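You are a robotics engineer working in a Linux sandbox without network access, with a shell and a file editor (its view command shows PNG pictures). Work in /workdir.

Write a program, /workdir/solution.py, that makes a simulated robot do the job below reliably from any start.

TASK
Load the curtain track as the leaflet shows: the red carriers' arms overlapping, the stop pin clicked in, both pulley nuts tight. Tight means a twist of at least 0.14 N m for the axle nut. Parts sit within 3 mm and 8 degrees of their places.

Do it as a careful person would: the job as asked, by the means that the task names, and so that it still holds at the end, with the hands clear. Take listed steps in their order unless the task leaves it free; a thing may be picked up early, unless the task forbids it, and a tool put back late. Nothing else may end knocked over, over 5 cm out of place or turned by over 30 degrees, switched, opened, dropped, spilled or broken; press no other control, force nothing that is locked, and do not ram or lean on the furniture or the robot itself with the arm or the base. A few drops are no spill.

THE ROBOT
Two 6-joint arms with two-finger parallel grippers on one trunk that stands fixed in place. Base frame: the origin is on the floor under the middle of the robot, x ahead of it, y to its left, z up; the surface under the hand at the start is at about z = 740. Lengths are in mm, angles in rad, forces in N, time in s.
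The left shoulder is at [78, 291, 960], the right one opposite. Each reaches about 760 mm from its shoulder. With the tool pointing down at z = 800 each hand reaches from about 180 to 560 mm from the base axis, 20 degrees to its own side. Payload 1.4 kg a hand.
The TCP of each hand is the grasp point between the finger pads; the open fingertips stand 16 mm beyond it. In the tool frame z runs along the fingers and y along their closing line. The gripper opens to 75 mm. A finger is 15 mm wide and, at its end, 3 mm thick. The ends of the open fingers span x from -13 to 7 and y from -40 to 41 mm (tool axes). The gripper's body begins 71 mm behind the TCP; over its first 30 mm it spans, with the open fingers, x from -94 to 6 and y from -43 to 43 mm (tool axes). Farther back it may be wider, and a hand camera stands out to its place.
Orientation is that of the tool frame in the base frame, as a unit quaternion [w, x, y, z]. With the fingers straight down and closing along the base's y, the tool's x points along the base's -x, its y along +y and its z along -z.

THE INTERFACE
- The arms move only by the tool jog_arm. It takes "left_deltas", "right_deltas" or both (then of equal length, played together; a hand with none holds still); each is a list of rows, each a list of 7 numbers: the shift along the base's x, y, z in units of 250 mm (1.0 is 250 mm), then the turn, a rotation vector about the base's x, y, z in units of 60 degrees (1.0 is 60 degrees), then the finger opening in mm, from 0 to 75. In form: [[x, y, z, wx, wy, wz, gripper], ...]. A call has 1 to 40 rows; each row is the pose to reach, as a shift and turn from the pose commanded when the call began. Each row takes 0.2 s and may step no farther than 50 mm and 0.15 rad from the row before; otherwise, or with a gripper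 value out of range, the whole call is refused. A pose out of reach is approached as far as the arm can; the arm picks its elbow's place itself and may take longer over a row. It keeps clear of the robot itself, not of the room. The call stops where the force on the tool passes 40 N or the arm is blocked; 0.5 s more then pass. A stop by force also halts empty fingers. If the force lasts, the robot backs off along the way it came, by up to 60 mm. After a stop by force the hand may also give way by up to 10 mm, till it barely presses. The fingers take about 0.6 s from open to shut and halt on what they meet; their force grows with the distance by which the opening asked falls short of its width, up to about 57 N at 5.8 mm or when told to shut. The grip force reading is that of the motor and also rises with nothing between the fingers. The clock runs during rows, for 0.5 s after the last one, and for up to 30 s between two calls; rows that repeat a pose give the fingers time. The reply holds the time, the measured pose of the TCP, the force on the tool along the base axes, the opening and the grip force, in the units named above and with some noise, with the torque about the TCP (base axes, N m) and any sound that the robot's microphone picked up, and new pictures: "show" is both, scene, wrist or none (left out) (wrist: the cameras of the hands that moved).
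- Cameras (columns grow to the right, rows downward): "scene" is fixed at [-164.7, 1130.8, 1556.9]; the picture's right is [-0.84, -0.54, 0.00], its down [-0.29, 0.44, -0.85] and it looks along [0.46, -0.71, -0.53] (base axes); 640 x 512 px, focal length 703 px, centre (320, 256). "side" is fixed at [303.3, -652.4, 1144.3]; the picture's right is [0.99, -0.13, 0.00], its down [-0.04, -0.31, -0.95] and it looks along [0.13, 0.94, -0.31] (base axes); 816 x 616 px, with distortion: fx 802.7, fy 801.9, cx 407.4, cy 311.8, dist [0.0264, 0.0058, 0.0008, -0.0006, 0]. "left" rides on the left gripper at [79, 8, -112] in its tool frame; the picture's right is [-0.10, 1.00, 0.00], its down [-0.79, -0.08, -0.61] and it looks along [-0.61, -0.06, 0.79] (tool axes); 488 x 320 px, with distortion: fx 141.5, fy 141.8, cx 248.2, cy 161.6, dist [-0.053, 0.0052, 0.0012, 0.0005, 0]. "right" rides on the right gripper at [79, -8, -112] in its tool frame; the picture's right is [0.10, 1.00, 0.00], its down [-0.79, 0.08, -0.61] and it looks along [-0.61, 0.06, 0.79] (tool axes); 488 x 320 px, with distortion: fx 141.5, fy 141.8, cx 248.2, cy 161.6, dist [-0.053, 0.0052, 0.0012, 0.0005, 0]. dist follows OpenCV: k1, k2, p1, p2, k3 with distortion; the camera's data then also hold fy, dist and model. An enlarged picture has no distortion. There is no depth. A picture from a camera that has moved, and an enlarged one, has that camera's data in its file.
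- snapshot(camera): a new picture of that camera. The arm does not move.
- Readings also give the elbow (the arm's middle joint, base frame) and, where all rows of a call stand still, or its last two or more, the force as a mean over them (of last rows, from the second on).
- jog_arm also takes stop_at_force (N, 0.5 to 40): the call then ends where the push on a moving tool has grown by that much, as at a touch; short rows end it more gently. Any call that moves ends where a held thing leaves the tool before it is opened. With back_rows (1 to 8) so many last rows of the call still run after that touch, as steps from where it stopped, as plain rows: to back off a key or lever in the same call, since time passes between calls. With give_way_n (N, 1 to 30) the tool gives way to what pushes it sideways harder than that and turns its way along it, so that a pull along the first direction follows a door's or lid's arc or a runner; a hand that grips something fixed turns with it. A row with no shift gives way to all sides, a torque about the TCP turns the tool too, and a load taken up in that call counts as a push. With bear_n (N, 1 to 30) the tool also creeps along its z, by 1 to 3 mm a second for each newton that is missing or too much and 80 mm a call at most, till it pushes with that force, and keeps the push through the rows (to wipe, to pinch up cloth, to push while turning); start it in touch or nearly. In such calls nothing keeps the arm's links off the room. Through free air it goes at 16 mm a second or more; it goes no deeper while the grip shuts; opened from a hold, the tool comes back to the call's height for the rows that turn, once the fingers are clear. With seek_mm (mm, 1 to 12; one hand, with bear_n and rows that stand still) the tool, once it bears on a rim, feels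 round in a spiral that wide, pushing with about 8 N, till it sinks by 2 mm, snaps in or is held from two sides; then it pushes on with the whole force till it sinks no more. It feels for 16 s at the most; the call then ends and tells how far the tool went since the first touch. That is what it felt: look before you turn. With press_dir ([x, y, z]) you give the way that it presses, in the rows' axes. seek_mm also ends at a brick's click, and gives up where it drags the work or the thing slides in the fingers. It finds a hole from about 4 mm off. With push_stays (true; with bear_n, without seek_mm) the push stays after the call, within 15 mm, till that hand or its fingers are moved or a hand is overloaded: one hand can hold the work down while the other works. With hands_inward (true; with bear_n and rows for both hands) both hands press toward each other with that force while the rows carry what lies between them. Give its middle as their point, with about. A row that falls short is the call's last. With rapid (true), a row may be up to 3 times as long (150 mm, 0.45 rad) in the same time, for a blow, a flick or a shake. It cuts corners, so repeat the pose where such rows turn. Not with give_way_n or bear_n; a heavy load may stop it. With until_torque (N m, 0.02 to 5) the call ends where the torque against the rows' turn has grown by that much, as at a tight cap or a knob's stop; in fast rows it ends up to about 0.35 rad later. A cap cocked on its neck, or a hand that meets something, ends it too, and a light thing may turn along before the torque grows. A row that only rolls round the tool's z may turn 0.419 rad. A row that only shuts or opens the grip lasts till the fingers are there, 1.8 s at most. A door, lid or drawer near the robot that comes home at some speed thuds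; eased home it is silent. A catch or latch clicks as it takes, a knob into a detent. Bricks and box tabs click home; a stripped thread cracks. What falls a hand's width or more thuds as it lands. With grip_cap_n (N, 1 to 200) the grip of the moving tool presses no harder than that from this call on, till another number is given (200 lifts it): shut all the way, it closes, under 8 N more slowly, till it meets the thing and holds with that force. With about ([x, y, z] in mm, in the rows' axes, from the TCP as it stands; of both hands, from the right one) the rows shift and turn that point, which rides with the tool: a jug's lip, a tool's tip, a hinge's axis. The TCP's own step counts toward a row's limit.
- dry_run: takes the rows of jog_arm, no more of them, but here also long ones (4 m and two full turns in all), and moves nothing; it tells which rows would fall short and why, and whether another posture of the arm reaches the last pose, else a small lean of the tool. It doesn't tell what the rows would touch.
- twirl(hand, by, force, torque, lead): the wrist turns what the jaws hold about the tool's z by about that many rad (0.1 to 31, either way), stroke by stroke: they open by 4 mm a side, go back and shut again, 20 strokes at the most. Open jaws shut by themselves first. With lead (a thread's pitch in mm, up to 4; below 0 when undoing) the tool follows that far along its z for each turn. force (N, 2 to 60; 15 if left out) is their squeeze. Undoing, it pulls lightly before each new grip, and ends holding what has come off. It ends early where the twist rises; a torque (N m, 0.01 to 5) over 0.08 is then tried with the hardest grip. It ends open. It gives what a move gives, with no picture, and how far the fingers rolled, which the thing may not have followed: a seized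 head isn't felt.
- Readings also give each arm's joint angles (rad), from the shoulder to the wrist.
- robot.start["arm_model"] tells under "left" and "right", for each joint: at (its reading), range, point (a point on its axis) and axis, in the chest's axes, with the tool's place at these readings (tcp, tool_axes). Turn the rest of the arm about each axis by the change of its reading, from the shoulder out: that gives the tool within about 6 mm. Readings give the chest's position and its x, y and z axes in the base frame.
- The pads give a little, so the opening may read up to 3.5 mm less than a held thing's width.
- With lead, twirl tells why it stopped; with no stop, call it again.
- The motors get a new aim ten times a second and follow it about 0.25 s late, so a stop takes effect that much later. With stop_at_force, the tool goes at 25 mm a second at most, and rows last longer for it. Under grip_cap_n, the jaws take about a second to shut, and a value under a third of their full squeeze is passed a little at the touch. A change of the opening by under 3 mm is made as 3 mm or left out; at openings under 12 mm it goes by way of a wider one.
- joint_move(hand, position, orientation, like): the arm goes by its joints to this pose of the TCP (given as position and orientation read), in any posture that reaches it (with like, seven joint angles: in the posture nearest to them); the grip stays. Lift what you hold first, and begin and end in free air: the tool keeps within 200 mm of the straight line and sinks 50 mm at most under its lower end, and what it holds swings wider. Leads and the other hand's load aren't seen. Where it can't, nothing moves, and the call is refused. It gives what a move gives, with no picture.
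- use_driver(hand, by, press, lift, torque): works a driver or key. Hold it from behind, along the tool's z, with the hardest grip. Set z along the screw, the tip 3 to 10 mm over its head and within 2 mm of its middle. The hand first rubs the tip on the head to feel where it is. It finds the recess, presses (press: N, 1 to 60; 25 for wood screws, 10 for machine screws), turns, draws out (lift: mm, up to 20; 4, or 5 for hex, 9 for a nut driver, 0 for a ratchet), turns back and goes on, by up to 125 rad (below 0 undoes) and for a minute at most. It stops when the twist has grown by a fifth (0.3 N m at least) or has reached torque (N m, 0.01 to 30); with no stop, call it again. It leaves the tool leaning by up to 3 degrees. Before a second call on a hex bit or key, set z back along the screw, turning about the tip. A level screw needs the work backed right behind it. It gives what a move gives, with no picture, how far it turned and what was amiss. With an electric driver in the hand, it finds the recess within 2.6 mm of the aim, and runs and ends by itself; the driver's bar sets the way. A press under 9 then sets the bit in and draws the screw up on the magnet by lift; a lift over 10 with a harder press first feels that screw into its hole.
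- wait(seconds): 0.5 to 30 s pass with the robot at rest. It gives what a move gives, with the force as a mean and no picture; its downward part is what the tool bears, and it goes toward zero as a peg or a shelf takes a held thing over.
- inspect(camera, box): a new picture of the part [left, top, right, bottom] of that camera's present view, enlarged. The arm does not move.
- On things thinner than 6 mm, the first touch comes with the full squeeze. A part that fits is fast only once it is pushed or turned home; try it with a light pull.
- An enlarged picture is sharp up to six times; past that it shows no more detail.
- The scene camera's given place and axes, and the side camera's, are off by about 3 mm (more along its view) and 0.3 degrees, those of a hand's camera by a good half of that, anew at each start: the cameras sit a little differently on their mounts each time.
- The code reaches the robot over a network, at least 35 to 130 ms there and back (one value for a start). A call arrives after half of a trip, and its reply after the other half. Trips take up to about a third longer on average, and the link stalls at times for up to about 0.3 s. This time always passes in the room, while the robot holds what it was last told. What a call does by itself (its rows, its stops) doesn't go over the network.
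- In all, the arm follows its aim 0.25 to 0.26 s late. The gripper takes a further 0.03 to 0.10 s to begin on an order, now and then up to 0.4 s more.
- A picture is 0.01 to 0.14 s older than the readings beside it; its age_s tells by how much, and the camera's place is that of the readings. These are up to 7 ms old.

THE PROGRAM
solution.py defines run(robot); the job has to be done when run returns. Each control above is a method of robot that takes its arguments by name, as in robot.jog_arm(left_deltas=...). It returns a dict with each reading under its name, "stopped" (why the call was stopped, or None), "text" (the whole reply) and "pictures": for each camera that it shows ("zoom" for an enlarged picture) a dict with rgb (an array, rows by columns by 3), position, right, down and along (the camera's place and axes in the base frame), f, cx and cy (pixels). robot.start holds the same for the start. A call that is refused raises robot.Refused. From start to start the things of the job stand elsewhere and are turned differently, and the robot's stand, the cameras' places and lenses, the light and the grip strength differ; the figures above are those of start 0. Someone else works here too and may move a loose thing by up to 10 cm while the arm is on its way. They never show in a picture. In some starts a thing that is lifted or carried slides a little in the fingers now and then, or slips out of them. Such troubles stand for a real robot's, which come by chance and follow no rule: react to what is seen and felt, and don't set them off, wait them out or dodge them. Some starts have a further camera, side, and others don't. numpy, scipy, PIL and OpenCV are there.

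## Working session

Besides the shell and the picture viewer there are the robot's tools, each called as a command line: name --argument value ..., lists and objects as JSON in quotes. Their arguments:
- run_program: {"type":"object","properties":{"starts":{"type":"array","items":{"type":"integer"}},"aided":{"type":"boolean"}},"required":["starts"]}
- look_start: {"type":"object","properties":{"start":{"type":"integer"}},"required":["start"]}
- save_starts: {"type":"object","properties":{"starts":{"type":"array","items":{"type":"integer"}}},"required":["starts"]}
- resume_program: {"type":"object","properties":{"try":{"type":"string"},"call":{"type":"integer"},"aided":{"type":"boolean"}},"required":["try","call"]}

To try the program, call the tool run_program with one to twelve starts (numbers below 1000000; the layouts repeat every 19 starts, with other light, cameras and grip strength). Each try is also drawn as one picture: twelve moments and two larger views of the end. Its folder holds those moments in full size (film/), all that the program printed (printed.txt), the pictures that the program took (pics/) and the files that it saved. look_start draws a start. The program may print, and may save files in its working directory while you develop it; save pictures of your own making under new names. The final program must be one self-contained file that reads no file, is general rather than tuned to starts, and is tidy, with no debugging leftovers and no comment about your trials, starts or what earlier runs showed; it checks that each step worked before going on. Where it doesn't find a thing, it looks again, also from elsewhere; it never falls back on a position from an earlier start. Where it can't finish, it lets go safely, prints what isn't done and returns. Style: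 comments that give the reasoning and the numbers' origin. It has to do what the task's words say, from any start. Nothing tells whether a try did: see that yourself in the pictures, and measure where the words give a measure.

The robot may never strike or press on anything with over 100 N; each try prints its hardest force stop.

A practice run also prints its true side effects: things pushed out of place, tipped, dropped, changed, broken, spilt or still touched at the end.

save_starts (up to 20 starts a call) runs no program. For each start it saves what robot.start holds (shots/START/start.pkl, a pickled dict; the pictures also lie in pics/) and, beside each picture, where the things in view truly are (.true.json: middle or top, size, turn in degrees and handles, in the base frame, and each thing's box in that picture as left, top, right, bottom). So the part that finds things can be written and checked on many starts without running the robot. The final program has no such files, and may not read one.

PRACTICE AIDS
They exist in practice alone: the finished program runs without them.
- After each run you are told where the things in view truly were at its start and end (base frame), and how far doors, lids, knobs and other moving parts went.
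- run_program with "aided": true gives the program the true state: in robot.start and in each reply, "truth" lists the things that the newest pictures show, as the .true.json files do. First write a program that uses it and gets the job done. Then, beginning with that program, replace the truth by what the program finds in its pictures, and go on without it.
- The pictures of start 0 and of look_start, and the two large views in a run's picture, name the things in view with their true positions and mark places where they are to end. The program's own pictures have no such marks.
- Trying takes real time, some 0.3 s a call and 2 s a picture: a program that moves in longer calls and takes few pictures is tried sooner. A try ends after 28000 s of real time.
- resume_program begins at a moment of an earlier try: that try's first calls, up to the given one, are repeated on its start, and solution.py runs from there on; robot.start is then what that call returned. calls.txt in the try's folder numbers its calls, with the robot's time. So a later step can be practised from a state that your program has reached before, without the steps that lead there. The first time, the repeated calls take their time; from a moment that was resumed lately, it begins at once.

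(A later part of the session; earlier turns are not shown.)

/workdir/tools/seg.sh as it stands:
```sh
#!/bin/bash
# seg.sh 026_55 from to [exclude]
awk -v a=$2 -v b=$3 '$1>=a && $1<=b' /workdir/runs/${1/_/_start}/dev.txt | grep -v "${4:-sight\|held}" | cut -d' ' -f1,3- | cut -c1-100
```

run_program --starts '[57,62,65,66,67,71]'

```text
start 57: the program ran to its end; ended at 295 s after 222 calls; force stops 0; side effects: ct glider5 is still touched; picture: runs/034_start57/film.png
truly, at the start (base frame, mm): curtain glider middle [396.0, 128.0, 767.0], turned -94.0 degrees; curtain glider middle [530.0, 42.0, 767.0], turned -124.0 degrees; curtain glider middle [379.0, -7.0, 767.0], turned -107.0 degrees; curtain glider middle [425.0, -102.0, 767.0], turned -67.0 degrees; master carrier middle [389.0, 289.0, 767.0], turned -71.0 degrees; master carrier middle [488.0, 268.0, 767.0], turned 110.0 degrees; curtain glider middle [498.0, 176.0, 767.0], turned -58.0 degrees; curtain glider middle [444.0, 110.0, 767.0], turned -72.0 degrees; curtain glider middle [597.0, 22.0, 767.0], turned -90.0 degrees; curtain glider middle [531.0, -55.0, 767.0], turned -66.0 degrees; cord pulley middle [548.0, 445.0, 747.0], turned -102.0 degrees; cord pulley middle [548.0, 562.0, 747.0], turned -108.0 degrees; stop pin middle [602.0, -130.0, 763.0], turned -90.0 degrees; axle nut middle [418.0, 365.0, 747.0], turned -178.0 degrees; axle nut middle [383.0, 453.0, 747.0], turned -176.0 degrees
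truly, at the end (base frame, mm): curtain glider middle [507.0, -13.0, 753.0], turned 1.0 degrees; curtain glider middle [527.0, 49.0, 767.0], turned -127.0 degrees; curtain glider middle [379.0, -7.0, 767.0], turned -107.0 degrees; curtain glider middle [425.0, -102.0, 767.0], turned -67.0 degrees; master carrier middle [389.0, 289.0, 767.0], turned -71.0 degrees; master carrier middle [488.0, 268.0, 767.0], turned 110.0 degrees; curtain glider middle [576.0, 389.0, 808.0], turned -90.0 degrees; curtain glider middle [573.0, 27.0, 809.0], turned -96.0 degrees; curtain glider middle [597.0, 22.0, 767.0], turned -90.0 degrees; curtain glider middle [531.0, -55.0, 767.0], turned -66.0 degrees; cord pulley middle [548.0, 445.0, 747.0], turned -102.0 degrees; cord pulley middle [548.0, 562.0, 747.0], turned -108.0 degrees; stop pin middle [602.0, -130.0, 763.0], turned -90.0 degrees; axle nut middle [418.0, 365.0, 747.0], turned -178.0 degrees; axle nut middle [383.0, 453.0, 747.0], turned -176.0 degrees; curtain track leaflet middle [815.0, 325.0, 873.0], turned -79.0 degrees
runner 2 (a glider): slip
runner 2 (a glider): the glider caught on the track's mouth
runner 2 (a glider): there is no place to set the glider down
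runner 2 (a glider): there is no place to set the glider down
runner 2 (a glider): there is no place to set the glider down
runner 2 (a glider): there is no place to set the glider down
clearing the left hand: there is no place to set the glider down
clearing the left hand: there is no place to set the glider down
clearing the left hand: there is no place to set the glider down
clearing the left hand: there is no place to set the glider down
clearing the left hand: there is no place to set the glider down
clearing the left hand: there is no place to set the glider down
Not done: runner 2 (a glider), runner 3 (a glider), runner 4 (a glider), runner 5 (a carrier), runner 6 (a carrier), runner 7 (a glider), runner 8 (a glider), runner 9 (a glider), runner 10 (a glider), stop pin, runners' places behind the pin, pulley 1, pulley 2, axle nut 1, axle nut 2, last check of the runners' places

start 62: the program ran to its end; ended at 1311 s after 895 calls; force stops 0; side effects: none; picture: runs/034_start62/film.png
truly, at the start (base frame, mm): curtain glider middle [413.0, 160.0, 767.0], turned -105.0 degrees; curtain glider middle [362.0, 52.0, 767.0], turned -93.0 degrees; curtain glider middle [535.0, 50.0, 767.0], turned -73.0 degrees; curtain glider middle [454.0, -145.0, 767.0], turned -110.0 degrees; master carrier middle [405.0, 241.0, 767.0], turned -66.0 degrees; master carrier middle [516.0, 256.0, 767.0], turned 63.0 degrees; curtain glider middle [490.0, 142.0, 767.0], turned -101.0 degrees; curtain glider middle [449.0, 69.0, 767.0], turned -78.0 degrees; curtain glider middle [588.0, -48.0, 767.0], turned -79.0 degrees; curtain glider middle [463.0, 17.0, 767.0], turned -95.0 degrees; cord pulley middle [519.0, 374.0, 747.0], turned -110.0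 degrees; cord pulley middle [582.0, 515.0, 747.0], turned -72.0 degrees; stop pin middle [602.0, -130.0, 763.0], turned -90.0 degrees; axle nut middle [422.0, 394.0, 747.0], turned -155.0 degrees; axle nut middle [371.0, 454.0, 747.0], turned 148.0 degrees
truly, at the end (base frame, mm): curtain glider middle [576.0, 390.0, 808.0], turned -90.0 degrees; curtain glider middle [570.0, -42.0, 753.0], turned 65.0 degrees; curtain glider middle [576.0, 297.0, 808.0], turned -90.0 degrees; curtain glider middle [578.0, 147.0, 808.0], turned -90.0 degrees; master carrier middle [576.0, 226.0, 808.0], turned 90.0 degrees; master carrier middle [577.0, 247.0, 808.0], turned -89.0 degrees; curtain glider middle [577.0, 358.0, 808.0], turned -90.0 degrees; curtain glider middle [578.0, 328.0, 808.0], turned -91.0 degrees; curtain glider middle [496.0, -85.0, 753.0], turned 88.0 degrees; curtain glider middle [577.0, 177.0, 808.0], turned -90.0 degrees; cord pulley middle [519.0, 374.0, 747.0], turned -110.0 degrees; cord pulley middle [582.0, 515.0, 747.0], turned -72.0 degrees; stop pin middle [602.0, -130.0, 763.0], turned -90.0 degrees; axle nut middle [422.0, 394.0, 747.0], turned -155.0 degrees; axle nut middle [371.0, 454.0, 747.0], turned 148.0 degrees
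runner 1 (a glider): slip
runner 4 (a glider): slip
runner 5 (a carrier): slip
runner 8 (a glider): slip
runner 9 (a glider): a glider is no longer where it was
runner 9 (a glider): a glider is no longer where it was
runner 9 (a glider): a glider is no longer where it was
runner 9 (a glider): no glider is to be seen
runner 9 (a glider): a glider is no longer where it was
runner 9 (a glider): a glider is no longer where it was
Not done: runner 9 (a glider), runner 10 (a glider), stop pin, runners' places behind the pin, pulley 1, pulley 2, axle nut 1, axle nut 2, last check of the runners' places

start 65: the program ran to its end; ended at 1111 s after 918 calls; force stops 0; side effects: none; picture: runs/034_start65/film.png
truly, at the start (base frame, mm): curtain glider middle [524.0, 66.0, 767.0], turned -92.0 degrees; curtain glider middle [384.0, 116.0, 767.0], turned -73.0 degrees; curtain glider middle [390.0, 39.0, 767.0], turned -66.0 degrees; curtain glider middle [417.0, -122.0, 767.0], turned -91.0 degrees; master carrier middle [519.0, 278.0, 767.0], turned -90.0 degrees; master carrier middle [472.0, 316.0, 767.0], turned 92.0 degrees; curtain glider middle [461.0, 191.0, 767.0], turned -115.0 degrees; curtain glider middle [602.0, 13.0, 767.0], turned -111.0 degrees; curtain glider middle [548.0, -72.0, 767.0], turned -122.0 degrees; curtain glider middle [481.0, -120.0, 767.0], turned -78.0 degrees; cord pulley middle [574.0, 472.0, 747.0], turned -77.0 degrees; cord pulley middle [474.0, 440.0, 747.0], turned -103.0 degrees; stop pin middle [602.0, -130.0, 763.0], turned -90.0 degrees; axle nut middle [404.0, 412.0, 747.0], turned 155.0 degrees; axle nut middle [379.0, 361.0, 747.0], turned -163.0 degrees
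truly, at the end (base frame, mm): curtain glider middle [577.0, 358.0, 808.0], turned -91.0 degrees; curtain glider middle [658.0, 50.0, 753.0], turned -6.0 degrees; curtain glider middle [577.0, 328.0, 808.0], turned -90.0 degrees; curtain glider middle [578.0, 115.0, 808.0], turned -90.0 degrees; master carrier middle [578.0, 247.0, 808.0], turned -90.0 degrees; master carrier middle [578.0, 227.0, 808.0], turned 90.0 degrees; curtain glider middle [576.0, 388.0, 808.0], turned -91.0 degrees; curtain glider middle [576.0, 297.0, 808.0], turned 90.0 degrees; curtain glider middle [577.0, 178.0, 808.0], turned -89.0 degrees; curtain glider middle [577.0, 147.0, 808.0], turned -89.0 degrees; cord pulley middle [574.0, 472.0, 747.0], turned -77.0 degrees; cord pulley middle [474.0, 440.0, 747.0], turned -103.0 degrees; stop pin middle [602.0, -130.0, 763.0], turned -90.0 degrees; axle nut middle [404.0, 412.0, 747.0], turned 155.0 degrees; axle nut middle [379.0, 361.0, 747.0], turned -163.0 degrees
runner 2 (a glider): slip
runner 2 (a glider): the glider caught on the track's mouth
runner 4 (a glider): the left arm cannot follow its path
runner 4 (a glider): slip
runner 5 (a carrier): slip
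runner 6 (a carrier): slip
runner 6 (a carrier): no carrier is to be seen
runner 10 (a glider): a glider is no longer where it was
runner 10 (a glider): no glider is to be seen
runner 10 (a glider): no hand can take the glider where it is
runner 10 (a glider): no hand can take the glider where it is
runner 10 (a glider): no hand can take the glider where it is
runner 10 (a glider): no hand can take the glider where it is
Not done: runner 10 (a glider), stop pin, runners' places behind the pin, pulley 1, pulley 2, axle nut 1, axle nut 2, last check of the runners' places

start 66: the program ran to its end; ended at 259 s after 198 calls; force stops 0; side effects: ct glider4 is still touched; picture: runs/034_start66/film.png
truly, at the start (base frame, mm): curtain glider middle [474.0, 198.0, 767.0], turned -73.0 degrees; curtain glider middle [523.0, 112.0, 767.0], turned -125.0 degrees; curtain glider middle [371.0, 110.0, 767.0], turned -63.0 degrees; curtain glider middle [486.0, -136.0, 767.0], turned -109.0 degrees; master carrier middle [399.0, 269.0, 767.0], turned -110.0 degrees; master carrier middle [605.0, 215.0, 767.0], turned 83.0 degrees; curtain glider middle [436.0, 135.0, 767.0], turned -91.0 degrees; curtain glider middle [420.0, 193.0, 767.0], turned -102.0 degrees; curtain glider middle [409.0, 13.0, 767.0], turned -81.0 degrees; curtain glider middle [528.0, 25.0, 767.0], turned -100.0 degrees; cord pulley middle [536.0, 425.0, 747.0], turned -83.0 degrees; cord pulley middle [514.0, 506.0, 747.0], turned -97.0 degrees; stop pin middle [602.0, -130.0, 763.0], turned -90.0 degrees; axle nut middle [429.0, 343.0, 747.0], turned -176.0 degrees; axle nut middle [383.0, 450.0, 747.0], turned -173.0 degrees
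truly, at the end (base frame, mm): curtain glider middle [576.0, 388.0, 808.0], turned -89.0 degrees; curtain glider middle [523.0, 112.0, 767.0], turned -125.0 degrees; curtain glider middle [371.0, 110.0, 767.0], turned -63.0 degrees; curtain glider middle [486.0, -136.0, 767.0], turned -109.0 degrees; master carrier middle [399.0, 269.0, 767.0], turned -110.0 degrees; master carrier middle [605.0, 215.0, 767.0], turned 83.0 degrees; curtain glider middle [580.0, 24.0, 844.0], turned -94.0 degrees; curtain glider middle [559.0, 27.0, 792.0], turned -105.0 degrees; curtain glider middle [409.0, 13.0, 767.0], turned -81.0 degrees; curtain glider middle [528.0, 25.0, 767.0], turned -100.0 degrees; cord pulley middle [536.0, 425.0, 747.0], turned -83.0 degrees; cord pulley middle [514.0, 506.0, 747.0], turned -97.0 degrees; stop pin middle [602.0, -130.0, 763.0], turned -90.0 degrees; axle nut middle [429.0, 343.0, 747.0], turned -176.0 degrees; axle nut middle [383.0, 450.0, 747.0], turned -173.0 degrees; curtain track leaflet middle [839.0, 364.0, 873.0], turned -76.0 degrees
runner 2 (a glider): slip
runner 2 (a glider): it found no way there; nothing moved
runner 2 (a glider): it found no way there; nothing moved
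runner 2 (a glider): it found no way there; nothing moved
runner 2 (a glider): it found no way there; nothing moved
runner 2 (a glider): it found no way there; nothing moved
clearing the left hand: it found no way there; nothing moved
clearing the left hand: it found no way there; nothing moved
clearing the left hand: it found no way there; nothing moved
clearing the left hand: it found no way there; nothing moved
clearing the left hand: it found no way there; nothing moved
clearing the left hand: it found no way there; nothing moved
clearing the right hand: it found no way there; nothing moved
clearing the right hand: it found no way there; nothing moved
clearing the right hand: it found no way there; nothing moved
clearing the right hand: it found no way there; nothing moved
clearing the right hand: it found no way there; nothing moved
clearing the right hand: it found no way there; nothing moved
Not done: runner 2 (a glider), runner 3 (a glider), runner 4 (a glider), runner 5 (a carrier), runner 6 (a carrier), runner 7 (a glider), runner 8 (a glider), runner 9 (a glider), runner 10 (a glider), stop pin, runners' places behind the pin, pulley 1, pulley 2, axle nut 1, axle nut 2, last check of the runners' places

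start 67: the program ran to its end; ended at 922 s after 718 calls; force stops 0; side effects: none; picture: runs/034_start67/film.png
truly, at the start (base frame, mm): curtain glider middle [409.0, 134.0, 767.0], turned -95.0 degrees; curtain glider middle [396.0, 64.0, 767.0], turned -112.0 degrees; curtain glider middle [530.0, -115.0, 767.0], turned -86.0 degrees; curtain glider middle [372.0, -88.0, 767.0], turned -106.0 degrees; master carrier middle [389.0, 238.0, 767.0], turned -84.0 degrees; master carrier middle [542.0, 242.0, 767.0], turned 114.0 degrees; curtain glider middle [485.0, 178.0, 767.0], turned -105.0 degrees; curtain glider middle [496.0, 91.0, 767.0], turned -58.0 degrees; curtain glider middle [438.0, -25.0, 767.0], turned -72.0 degrees; curtain glider middle [514.0, -10.0, 767.0], turned -121.0 degrees; cord pulley middle [571.0, 485.0, 747.0], turned -68.0 degrees; cord pulley middle [540.0, 413.0, 747.0], turned -90.0 degrees; stop pin middle [602.0, -130.0, 763.0], turned -90.0 degrees; axle nut middle [407.0, 361.0, 747.0], turned -162.0 degrees; axle nut middle [404.0, 449.0, 747.0], turned -173.0 degrees
truly, at the end (base frame, mm): curtain glider middle [576.0, 389.0, 808.0], turned -91.0 degrees; curtain glider middle [578.0, 328.0, 808.0], turned -90.0 degrees; curtain glider middle [530.0, -115.0, 767.0], turned -86.0 degrees; curtain glider middle [372.0, -88.0, 767.0], turned -106.0 degrees; master carrier middle [672.0, 4.0, 751.0], turned -80.0 degrees; master carrier middle [578.0, 248.0, 808.0], turned -90.0 degrees; curtain glider middle [710.0, 44.0, 753.0], turned -73.0 degrees; curtain glider middle [577.0, 359.0, 808.0], turned -90.0 degrees; curtain glider middle [438.0, -25.0, 767.0], turned -72.0 degrees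; curtain glider middle [577.0, 297.0, 808.0], turned -90.0 degrees; cord pulley middle [571.0, 485.0, 747.0], turned -68.0 degrees; cord pulley middle [540.0, 413.0, 747.0], turned -90.0 degrees; stop pin middle [602.0, -130.0, 763.0], turned -90.0 degrees; axle nut middle [407.0, 361.0, 747.0], turned -162.0 degrees; axle nut middle [404.0, 449.0, 747.0], turned -173.0 degrees
runner 1 (a glider): slip
runner 1 (a glider): the glider caught on the track's mouth
runner 4 (a glider): slip
runner 5 (a carrier): slip
runner 6 (a carrier): no hand can take the carrier where it is
runner 6 (a carrier): no hand can take the carrier where it is
runner 6 (a carrier): no hand can take the carrier where it is
runner 6 (a carrier): no hand can take the carrier where it is
runner 6 (a carrier): no hand can take the carrier where it is
runner 6 (a carrier): no hand can take the carrier where it is
Not done: runner 6 (a carrier), runner 7 (a glider), runner 8 (a glider), runner 9 (a glider), runner 10 (a glider), stop pin, runners' places behind the pin, pulley 1, pulley 2, axle nut 1, axle nut 2, last check of the runners' places

start 71: the program ran to its end; ended at 1622 s after 1425 calls; force stops 0; side effects: none; picture: runs/034_start71/film.png
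truly, at the start (base frame, mm): curtain glider middle [466.0, 263.0, 767.0], turned -65.0 degrees; curtain glider middle [436.0, 205.0, 767.0], turned -89.0 degrees; curtain glider middle [422.0, -25.0, 767.0], turned -113.0 degrees; curtain glider middle [517.0, -123.0, 767.0], turned -79.0 degrees; master carrier middle [390.0, 276.0, 767.0], turned -64.0 degrees; master carrier middle [532.0, 205.0, 767.0], turned 61.0 degrees; curtain glider middle [431.0, 135.0, 767.0], turned -117.0 degrees; curtain glider middle [502.0, 69.0, 767.0], turned -106.0 degrees; curtain glider middle [535.0, -36.0, 767.0], turned -123.0 degrees; curtain glider middle [442.0, 47.0, 767.0], turned -92.0 degrees; cord pulley middle [513.0, 380.0, 747.0], turned -117.0 degrees; cord pulley middle [595.0, 479.0, 747.0], turned -103.0 degrees; stop pin middle [602.0, -130.0, 763.0], turned -90.0 degrees; axle nut middle [399.0, 345.0, 747.0], turned -160.0 degrees; axle nut middle [412.0, 416.0, 747.0], turned 169.0 degrees
truly, at the end (base frame, mm): curtain glider middle [576.0, 389.0, 808.0], turned -90.0 degrees; curtain glider middle [576.0, 359.0, 808.0], turned -90.0 degrees; curtain glider middle [577.0, 181.0, 808.0], turned -90.0 degrees; curtain glider middle [577.0, 121.0, 808.0], turned -90.0 degrees; master carrier middle [578.0, 250.0, 808.0], turned -90.0 degrees; master carrier middle [578.0, 230.0, 808.0], turned 90.0 degrees; curtain glider middle [578.0, 91.0, 808.0], turned -90.0 degrees; curtain glider middle [578.0, 329.0, 808.0], turned -90.0 degrees; curtain glider middle [577.0, 151.0, 808.0], turned -90.0 degrees; curtain glider middle [577.0, 299.0, 808.0], turned -90.0 degrees; cord pulley middle [513.0, 380.0, 747.0], turned -117.0 degrees; cord pulley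 middle [595.0, 479.0, 747.0], turned -103.0 degrees; stop pin middle [577.0, 66.0, 794.0], turned 107.0 degrees; axle nut middle [399.0, 345.0, 747.0], turned -160.0 degrees; axle nut middle [412.0, 416.0, 747.0], turned 169.0 degrees
runner 2 (a glider): slip
runner 3 (a glider): slip
runner 4 (a glider): slip
runner 4 (a glider): the glider caught on the track's mouth
runner 5 (a carrier): slip
runner 5 (a carrier): the left arm cannot follow its path
runner 7 (a glider): a glider is no longer where it was
runner 9 (a glider): slip
runner 10 (a glider): the left arm was stopped: stopped in row 5 (left hand): the held thing left the tool; the commanded pose is now the measured one
stop pin: slip
stop pin: a stop pin is no longer where it was
stop pin: the right arm was stopped: stopped in row 5 (right hand): the arm was blocked; the commanded pose is now the measured one
Not done: stop pin, runners' places behind the pin, pulley 1, pulley 2, axle nut 1, axle nut 2, last check of the runners' places
ositive determinant (left-handed or null coordinate frame) in rotation matrix 0: [[ 0.15590955 -0.24474228 -0.17016354]
 [-0.14771275  0.24510149  0.21592695]
 [ 0.23103358 -0.30791197 -0.02565441]].
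```

```bash
cd /workdir && for s in 57 62 65 66 67 71; do echo "== $s"; grep "INJECT\|FAILURE\|TEXT\|REFUSED" runs/034_start$s/dev.txt | grep -v "FAILURE slip" | cut -d' ' -f1,3- | cut -c1-110 | uniq -f1 | head -14; done
```

```text
== 57
104 INJECT glider [-0.6 -19.6 47.1] 
181 FAILURE the glider caught on the track's mouth 
186 FAILURE there is no place to set the glider down 
== 62
38 INJECT glider [-161.4 113.1 67.9] 
246 INJECT glider [-1.0 -22.0 62.0] 
333 INJECT carrier [-174.8 206.7 53.0] 
641 INJECT glider [-77.5 -60.6 69.8] 
763 FAILURE a glider is no longer where it was 
837 FAILURE no glider is to be seen 
863 FAILURE a glider is no longer where it was 
== 65
129 INJECT glider [0.4 -21.8 48.1] 
233 FAILURE the glider caught on the track's mouth 
390 FAILURE the left arm cannot follow its path 
406 INJECT glider [11.3 -25.1 69.1] 
504 INJECT carrier [-64.2 249.6 1.8] 
604 INJECT carrier [-0.6 -27.9 39.7] 
628 FAILURE no carrier is to be seen 
863 FAILURE a glider is no longer where it was 
885 FAILURE no glider is to be seen 
907 FAILURE no hand can take the glider where it is 
== 66
118 INJECT glider [-1.2 -19.5 40.2] 
170 TEXT left hand out of reach, approached as far as the arm can: row 4 (row 4: joint 4 at its end (1 is at t
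181 TEXT left hand out of reach, approached as far as the arm can: row 1 (row 1: joint 4 at its end (1 is at t
182 REFUSED joint_move it found no way there; nothing moved 
182 FAILURE it found no way there; nothing moved 
183 REFUSED joint_move it found no way there; nothing moved 
183 FAILURE it found no way there; nothing moved 
184 REFUSED joint_move it found no way there; nothing moved 
184 FAILURE it found no way there; nothing moved 
185 REFUSED joint_move it found no way there; nothing moved 
185 FAILURE it found no way there; nothing moved 
186 REFUSED joint_move it found no way there; nothing moved 
186 FAILURE it found no way there; nothing moved 
187 REFUSED joint_move it found no way there; nothing moved 
== 67
48 INJECT glider [-0.4 -20.0 39.9] 
153 FAILURE the glider caught on the track's mouth 
434 INJECT glider [-62.6 -55.7 35.6] 
528 INJECT carrier [-0.4 -27.1 46.9] 
703 FAILURE no hand can take the carrier where it is 
== 71
189 INJECT glider [-138.4 159.8 38.0] 
291 INJECT glider [-34.8 7.8 69.5] 
405 INJECT glider [-1.2 -20.7 44.6] 
509 FAILURE the glider caught on the track's mouth 
591 INJECT carrier [-1.1 -27.3 48.5] 
624 FAILURE the left arm cannot follow its path 
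736 FAILURE a glider is no longer where it was 
925 INJECT glider [-0.2 -21.8 51.7] 
1020 TEXT stopped in row 5 (left hand): the held thing left the tool; the commanded pose is now the measured o
1021 FAILURE the left arm was stopped: stopped in row 5 (left hand): the held thing left the tool; the command
1126 INJECT stop pin [11.4 -67.2 87.9] 
1153 FAILURE a stop pin is no longer where it was 
1289 TEXT stops so far: 1 | stopped in row 5 (right hand): the arm was blocked; the commanded pose is now the 
1290 TEXT stops so far: 1 
```

```bash
cd /workdir && n=$(grep INJECT runs/034_start57/dev.txt | head -1 | cut -d' ' -f1); tools/seg.sh 034_57 $((n+20)) $((n+75)) "sight\|move\|spot . .* 0\.[0-4]. $" | head -44
```

```text
128 spot 4 [566.2 31.7 780.0] -4.73 0.00 0.02 0.69 0.81 
128 TAKE left glider [436.3 113.9 740.0] 17.70 5.12 16.00 6.00 
131 part [0.5 -0.0 0.2 0.0 0.1 0.1] 0.87 175 #54
135 part [0.4 0.1 0.4 0.1 0.2 0.1] 0.71 233 #56
135   aim 0 [-0.4 1.4 -0.7] [-0.2 0.5 0.6] 
136   fingers 0 19.20 
139 held [-0.0 -0.2 1.1 -0.1 0.2 0.1] 0.75 194 #58
139 AT [-133.9 66.9 70.8] [0.1 0.3] 17.91 
143 held [0.6 0.3 1.4 -0.1 0.0 -0.1] 0.18 170 #61
143 held [5.3 7.8 2.4 10.6 2.6 -1.1] 0.37 162 #62
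143 held [-18.4 11.8 10.6 17.9 36.4 5.2] 0.53 176 #63
143 AT [-0.7 -20.3 85.5] [30.8 -12.5] 5.39 
144   aim 0 [0.2 0.6 0.8] [0.6 1.2 -0.6] 
146 held [-0.3 -0.8 0.2 0.3 -0.5 -0.9] 0.60 63 #65
146 AT [-0.1 -21.2 44.7] [-0.8 -0.6] -0.84 
155   aim 7 [2.8 -2.3 5.8] [0.5 1.3 2.3] 
157 held [0.3 0.3 -0.0 0.4 -0.3 -1.9] 0.66 64 #67
157 AT [2.9 -22.7 44.7] [-1.6 0.3] -1.97 
165   aim 7 [3.4 -1.6 7.1] [0.1 0.0 0.6] 
167 held [0.1 -0.2 0.0 -0.0 -0.1 -1.5] 0.71 66 #69
167 AT [3.6 -21.9 45.0] [-1.1 1.6] -2.03 
175   aim 7 [2.5 -1.6 6.1] [0.2 1.1 2.4] 
177 held [-0.1 -0.2 -0.1 -0.3 -0.1 -1.2] 0.75 64 #71
177 AT [2.7 -21.6 45.0] [-0.5 1.9] -3.02 
```

```bash
cd /workdir && wc -l src/*.py && cat src/10_geom.py src/20_shapes.py
```

```text
  230 src/10_geom.py
   93 src/20_shapes.py
  199 src/30_vision.py
  110 src/35_detect.py
  306 src/40_arm.py
  197 src/50_bench.py
  342 src/60_handling.py
  329 src/70_job.py
   12 src/90_run.py
 1818 total
import copy
from collections import namedtuple
from functools import cached_property, lru_cache
from itertools import product

import cv2
import numpy as np
from scipy.spatial.transform import Rotation


# ---------------------------------------------------------------------------------------------
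# Poses: 4 x 4 matrices, lengths in mm
# ---------------------------------------------------------------------------------------------

DEG = np.pi / 180


def unit(v):
    return v / np.maximum(np.linalg.norm(v, axis=-1, keepdims=True), 1e-12)


def pose(shift=(0, 0, 0), turn=(0, 0, 0)):
    T = np.eye(4)
    T[:3, :3] = cv2.Rodrigues(np.array(turn, float))[0]
    T[:3, 3] = shift
    return T


def upright(x, y, z, yaw=0.0):
    return pose((x, y, z), (0, 0, yaw))


def inv(T):
    U = np.eye(4)
    U[:3, :3] = T[:3, :3].T
    U[:3, 3] = -T[:3, :3].T @ T[:3, 3]
    return U


def apply(T, points):
    return np.asarray(points, float) @ T[:3, :3].T + T[:3, 3]


def turn_of(T):
    return Rotation.from_matrix(T[:3, :3]).as_rotvec()


def to_six(T):
    return np.r_[T[:3, 3], turn_of(T)]


def from_six(v):
    return pose(v[:3], v[3:])


def yaw_of(T):
    return np.arctan2(T[1, 0] - T[0, 1], T[0, 0] + T[1, 1])


def tilt_of(T):
    return np.arccos(np.clip(T[2, 2], -1, 1))


def wrap(angle, period=2 * np.pi):
    return (angle + period / 2) % period - period / 2


def shifted(T, by):
    return pose(by) @ T


def above(T, height):
    return shifted(T, (0, 0, height))


def grid(*axes):
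    return np.stack(np.meshgrid(*axes, indexing="ij"), -1).reshape(-1, len(axes))


def steps(reach, step):
    count = int(np.ceil(reach / step - 1e-9))
    return np.arange(-count, count + 1) * step


def between(A, B, share):
    """The pose that lies this share of the straight way from A to B."""
    T = A @ pose(turn=share * turn_of(inv(A) @ B))
    T[:3, 3] = A[:3, 3] + share * (B[:3, 3] - A[:3, 3])
    return T


# ---------------------------------------------------------------------------------------------
# Shapes: unions of convex solids. They predict the edges in a picture and measure clearances.
# ---------------------------------------------------------------------------------------------

class Solid:
    """A convex body stretched over a stack of outlines with equally many corners."""

    def __init__(self, outlines, paint, curved=False, crisp=True):
        rings = np.array(outlines, float)
        ahead = np.roll(rings, -1, axis=1)
        count = rings.shape[1]
        self.rings, self.paint, self.crisp = rings, paint, crisp
        self.centre, self.low, self.high = rings.mean((0, 1)), rings.min((0, 1)), rings.max((0, 1))
        self.radius = np.linalg.norm(rings - self.centre, axis=2).max()
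        sides = unit(np.cross(ahead[1:] - rings[:-1], rings[1:] - ahead[:-1]))
        sides *= np.sign(((rings[:-1] - self.centre) * sides).sum(2, keepdims=True))
        caps = unit(np.cross(rings[[0, -1]], ahead[[0, -1]]).sum(1))
        caps *= np.sign(((rings[[0, -1], 0] - self.centre) * caps).sum(1, keepdims=True))
        self.normals = np.r_[sides.reshape(-1, 3), caps]
        self.offsets = (rings.reshape(-1, 3) @ self.normals.T).max(0)
        # An edge is its two ends and the normals of the two faces that meet in it.
        faces = np.r_[np.tile(caps[0], (1, count, 1)), sides, np.tile(caps[1], (1, count, 1))]
        around = np.stack([rings, ahead, faces[:-1], faces[1:]], 2).reshape(-1, 4, 3)
        along = np.stack([rings[:-1], rings[1:], sides, np.roll(sides, 1, axis=1)], 2).reshape(-1, 4, 3)
        self.edges = np.r_[around, along]
        self.smooth = np.r_[np.zeros(len(around), bool), np.full(len(along), curved)]

    def hit(self, eye, rays):
        """Which unit rays from the eye meet the solid, how far away, and the normal there."""
        to_centre = self.centre - eye
        near = np.flatnonzero(to_centre @ to_centre - np.maximum(rays @ to_centre, 0) ** 2 < self.radius ** 2)
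        if not len(near):
            return near, np.zeros(0), np.zeros((0, 3))
        slope = rays[near] @ self.normals.T + 1e-12
        reach = (self.offsets - self.normals @ eye) / slope
        entries = np.where(slope < 0, reach, -np.inf)
        enter, leave = entries.max(1), np.where(slope > 0, reach, np.inf).min(1)
        met = (enter < leave) & (enter > 0)
        return near[met], enter[met], self.normals[entries[met].argmax(1)]


class Shape:
    def __init__(self, solids, holes=()):
        """holes: (outline, normal) of each bore's mouth; it shows as an edge but hides nothing."""
        self.solids = solids
        self.low, self.high = np.min([s.low for s in solids], 0), np.max([s.high for s in solids], 0)
        self.corners = grid(*zip(self.low, self.high))
        edges = [s.edges for s in solids if s.crisp]
        smooth = [s.smooth for s in solids if s.crisp]
        self.first_hole = sum(map(len, edges))
        for rim, normal in holes:
            normals = np.tile(np.array(normal, float), (len(rim), 1))
            edges.append(np.stack([rim, np.roll(rim, -1, axis=0), normals, normals], 1))
            smooth.append(np.zeros(len(rim), bool))
        edges, smooth = np.concatenate(edges), np.concatenate(smooth)
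        # Long edges are cut up, so that each piece is nearly straight even in a distorted picture.
        pieces = np.maximum(1, np.ceil(np.linalg.norm(edges[:, 1] - edges[:, 0], axis=1) / 12)).astype(int)
        self.edge_of = np.repeat(np.arange(len(edges)), pieces)
        self.span = 1.0 / pieces[self.edge_of]
        self.begin = np.concatenate([np.arange(n) / n for n in pieces])
        self.edges, self.smooth = edges, smooth

    def on_edges(self, edge, share):
        ends = self.edges[edge]
        return ends[:, 0] + share[:, None] * (ends[:, 1] - ends[:, 0])

    @cached_property
    def skeleton(self):
        """Points all along the edges. Where two convex solids meet, an edge of one enters the other."""
        points = np.concatenate([np.linspace(a, b, int(np.linalg.norm(b - a) / 3) + 2)
                                 for solid in self.solids for a, b in solid.edges[:, :2]])
        return points[np.unique(np.round(points / 1.5), axis=0, return_index=True)[1]]

    def lowest(self, T):
        return apply(T, self.skeleton)[:, 2].min()

    def resting(self, turn):
        """The pose in which the shape, so turned, touches the plane z = 0."""
        return pose((0, 0, -self.lowest(pose(turn=turn))), turn)

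    def distance(self, points, enough):
        """How near the points come, at the least (negative inside); `enough` if they stay farther."""
        points = points[((points > self.low - enough) & (points < self.high + enough)).all(1)]
        for solid in self.solids if len(points) else ():
            near = points[((points > solid.low - enough) & (points < solid.high + enough)).all(1)]
            if len(near):
                enough = min(enough, (near @ solid.normals.T - solid.offsets).max(1).min())
        return enough


def rectangle(x0, x1, y0, y1, z):
    return [(x0, y0, z), (x1, y0, z), (x1, y1, z), (x0, y1, z)]


def box(xs, ys, zs, paint, crisp=True):
    return Solid([rectangle(*xs, *ys, z) for z in zs], paint, crisp=crisp)


def bevelled(half_x, half_y, cut_x, cut_y, z):
    a, b, c, d = half_x, half_y, half_x - cut_x, half_y - cut_y
    return [(x, y, z) for x, y in ((a, d), (c, b), (-c, b), (-a, d), (-a, -d), (-c, -b), (c, -b), (a, -d))]


def circle(radius, z, x=0.0, y=0.0, corners=40):
    angle = np.arange(corners) * 2 * np.pi / corners
    radius *= 1 + (np.pi / corners) ** 2 / 3  # so that the polygon has the circle's mean radius
    return np.c_[x + radius * np.cos(angle), y + radius * np.sin(angle), np.full(corners, float(z))]


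def turned(profile, paint, x=0.0, y=0.0, crisp=True):
    """An upright body of revolution; the profile lists (radius, height)."""
    return Solid([circle(r, z, x, y) for r, z in profile], paint, curved=True, crisp=crisp)


def cast(bodies, eye, rays):
    """What each ray meets first among (shape, pose) bodies: distance, normal, paint, body's index."""
    depth, normal = np.full(len(rays), 1e9), np.zeros((len(rays), 3))
    paint, which = np.zeros(len(rays), int), np.full(len(rays), -1)
    for index, (shape, T) in enumerate(bodies):
        own_eye, own_rays = apply(inv(T), eye), rays @ T[:3, :3]
        for solid in shape.solids:
            met, distance, facing = solid.hit(own_eye, own_rays)
            if len(met):
                first = distance < depth[met]
                met = met[first]
                depth[met], normal[met] = distance[first], facing[first] @ T[:3, :3].T
                paint[met], which[met] = solid.paint, index
    return depth, normal, paint, which


def clearance(shape, T, bodies, enough=12.0):
    """The narrowest gap between a posed shape and some (shape, pose) bodies, up to `enough`."""
    for other, U in bodies:
        relative = inv(T) @ U
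        corners = apply(relative, other.corners)
        if (corners.min(0) < shape.high + enough).all() and (corners.max(0) > shape.low - enough).all():
            enough = shape.distance(apply(relative, other.skeleton), enough)
            enough = other.distance(apply(inv(relative), shape.skeleton), enough)
    return enough


# ---------------------------------------------------------------------------------------------
# The kit and the hand. Sizes are measured from enlarged pictures. Each thing's origin is under its
# middle; the track's is on the table under its mouth, with y running to the closed end and x
# towards the pulley axles.
# ---------------------------------------------------------------------------------------------

TABLE_Z = 740.0
METAL, BLACK, WOOD, WHITE, RED, BLUE, BRASS, ORANGE, HAND = range(1, 10)

FLOOR_Z, LIP_Z = 40.0, 58.0     # the channel's floor and the top of its lips
CHANNEL_LENGTH, LEDGE_LENGTH = 360.0, 34.4
PIN_HOLE_Y = 20.8
AXLE_X, AXLE_YS = 52.0, (330.0, 40.0)
SHOULDER_Z, STUD_TOP_Z = 55.5, 67.1
FOOT_HEIGHT = 13.5              # the foot of a glider or carrier, which runs in the channel
EYE_Z, EYE_RADIUS = 44.0, 10.0  # the eye of a glider or carrier, by whose rim it is held
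PULLEY_RADIUS, NUT_RADIUS, DISC_HEIGHT = 24.0, 13.0, 14.0
PIN_SHANK, PIN_LENGTH, PIN_HEAD_RADIUS = 25.0, 38.0, 10.0
PIN_IN_BLOCK_Z = 4.0            # height of the pin's tip while it stands in its wooden block
PIN_HOME_Z = LIP_Z - PIN_SHANK  # and when it is clicked in, its head on the lips


def track_shape():
    half, end = 16.8, CHANNEL_LENGTH
    solids = [box((-half, half), (-LEDGE_LENGTH, end + 4), (37, FLOOR_Z), METAL),
              box((-half, half), (end, end + 4), (FLOOR_Z, LIP_Z), BLACK)]
    for side in (-1, 1):
        solids += [box((side * 14, side * half), (0, end), (FLOOR_Z, 55), METAL),
                   box((side * 4.2, side * half), (0, end), (55, LIP_Z), METAL)]
    for y in AXLE_YS:
        solids += [box((half, 74.8), (y - 19.9, y + 19.9), (37, FLOOR_Z), BLACK),
                   turned([(6, FLOOR_Z), (6, SHOULDER_Z - 1), (5, SHOULDER_Z)], METAL, AXLE_X, y),
                   turned([(3.9, SHOULDER_Z), (3.9, STUD_TOP_Z - 0.8), (3.1, STUD_TOP_Z)], METAL, AXLE_X, y)]
    for y in (99.6, 269.7):
        solids.append(box((-44.1, 44.1), (y - 18.4, y + 18.4), (0, 37), WOOD))
    return Shape(solids, [(circle(4, FLOOR_Z, 0, PIN_HOLE_Y), (0, 0, 1))])


def runner_shape(length, paint, with_arm):
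    """A glider or a carrier: a foot with tapered ends, a stem and an eye. The arm points to -y."""
    def section(half, height, y):
        return [(-half, y, 0), (half, y, 0), (half, y, height), (-half, y, height)]

    def eye(radius, x):
        return circle(radius, x, 0, EYE_Z, corners=28)[:, [2, 0, 1]]

    end = length / 2
    solids = [Solid([section(11, 12, -end), section(13, FOOT_HEIGHT, 3 - end),
                     section(13, FOOT_HEIGHT, end - 3), section(11, 12, end)], paint),
              Solid([bevelled(3, 7, 1.5, 2, z) for z in (FOOT_HEIGHT, 38)], paint),
              Solid([eye(EYE_RADIUS, x) for x in (-3, 3)], paint, curved=True)]
    if with_arm:
        solids += [box((7.1, 9.4), (-45.9, 5.9), (23.6, 35.4), paint),
                   box((2, 7.1), (-5, 5), (23.6, 35.4), paint, crisp=False)]
    return Shape(solids, [(eye(4.45, 3 * side), (side, 0, 0)) for side in (-1, 1)])


@lru_cache(maxsize=None)
def hand_shape(opening, bulky=False):
    """The gripper in tool axes as it looks, or, if bulky, with all of it that may bump into things."""
    # Sections of a finger: z, x from and to, and its two faces counted outward from the opening.
    sections = [(13.0, -4, 3.9, -0.3, 2.3), (11.8, -6.5, 6.4, -0.3, 2.5), (-12.3, -28, 6.3, 0.5, 6.8),
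                (-28.1, -42.1, 6.3, 1.6, 13.1), (-56, -72, 6.3, 2, 25)]
    if bulky:  # the pads reach some 2 mm farther than the fingers seem to
        sections[:2] = [(15.0, -6, 6, 0, 3), (14.0, -7.5, 7, 0, 3.1)]
    solids = [box((-94, 6), (-50, 50), (-101, -56), HAND, crisp=False),
              Solid([circle(34, z, x=-44, corners=10) for z in (-190, -101)], HAND, crisp=False)]
    for side in (-1, 1):
        rings = [rectangle(x0, x1, side * (opening / 2 + inner), side * (opening / 2 + outer), z)
                 for z, x0, x1, inner, outer in sections]
        solids += [Solid(rings[:3], HAND), Solid(rings[2:4], HAND), Solid(rings[3:], HAND, crisp=False)]
    if bulky:  # the camera, a cube behind its lens, and its stalk
        square = ((68, -120), (90, -104), (106, -125), (84, -141))
        solids += [Solid([[(x, y, z) for x, z in square] for y in (-22, 22)], HAND),
                   box((-12, 80), (-20, 20), (-145, -120), HAND)]
    return Shape(solids)


TRACK = track_shape()
GLIDER_LENGTH, CARRIER_LENGTH = 30.0, 44.0
GLIDER = runner_shape(GLIDER_LENGTH, WHITE, with_arm=False)
CARRIER = runner_shape(CARRIER_LENGTH, RED, with_arm=True)
PULLEY = Shape([turned([(PULLEY_RADIUS, 0), (PULLEY_RADIUS, 2), (15, 7)], BLUE),
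                turned([(15, 7), (PULLEY_RADIUS, 12), (PULLEY_RADIUS, DISC_HEIGHT)], BLUE),
                turned([(18.5, 2), (18.5, 12)], BLUE, crisp=False)], [(circle(6.5, DISC_HEIGHT), (0, 0, 1))])
NUT = Shape([turned([(8, 0), (8, 4)], BRASS), turned([(NUT_RADIUS, 4), (NUT_RADIUS, DISC_HEIGHT)], BRASS)],
            [(circle(4.3, DISC_HEIGHT), (0, 0, 1)), (circle(4.3, 0), (0, 0, -1))])
PIN = Shape([turned([(2, 0), (3.1, 2), (3.1, PIN_SHANK)], METAL),
             turned([(PIN_HEAD_RADIUS, PIN_SHANK), (PIN_HEAD_RADIUS, PIN_LENGTH - 0.8),
                     (PIN_HEAD_RADIUS - 0.8, PIN_LENGTH)], ORANGE)])
PIN_BLOCK = Shape([box((-20, 20), (-20, 20), (0, 18.5), WOOD)])
```

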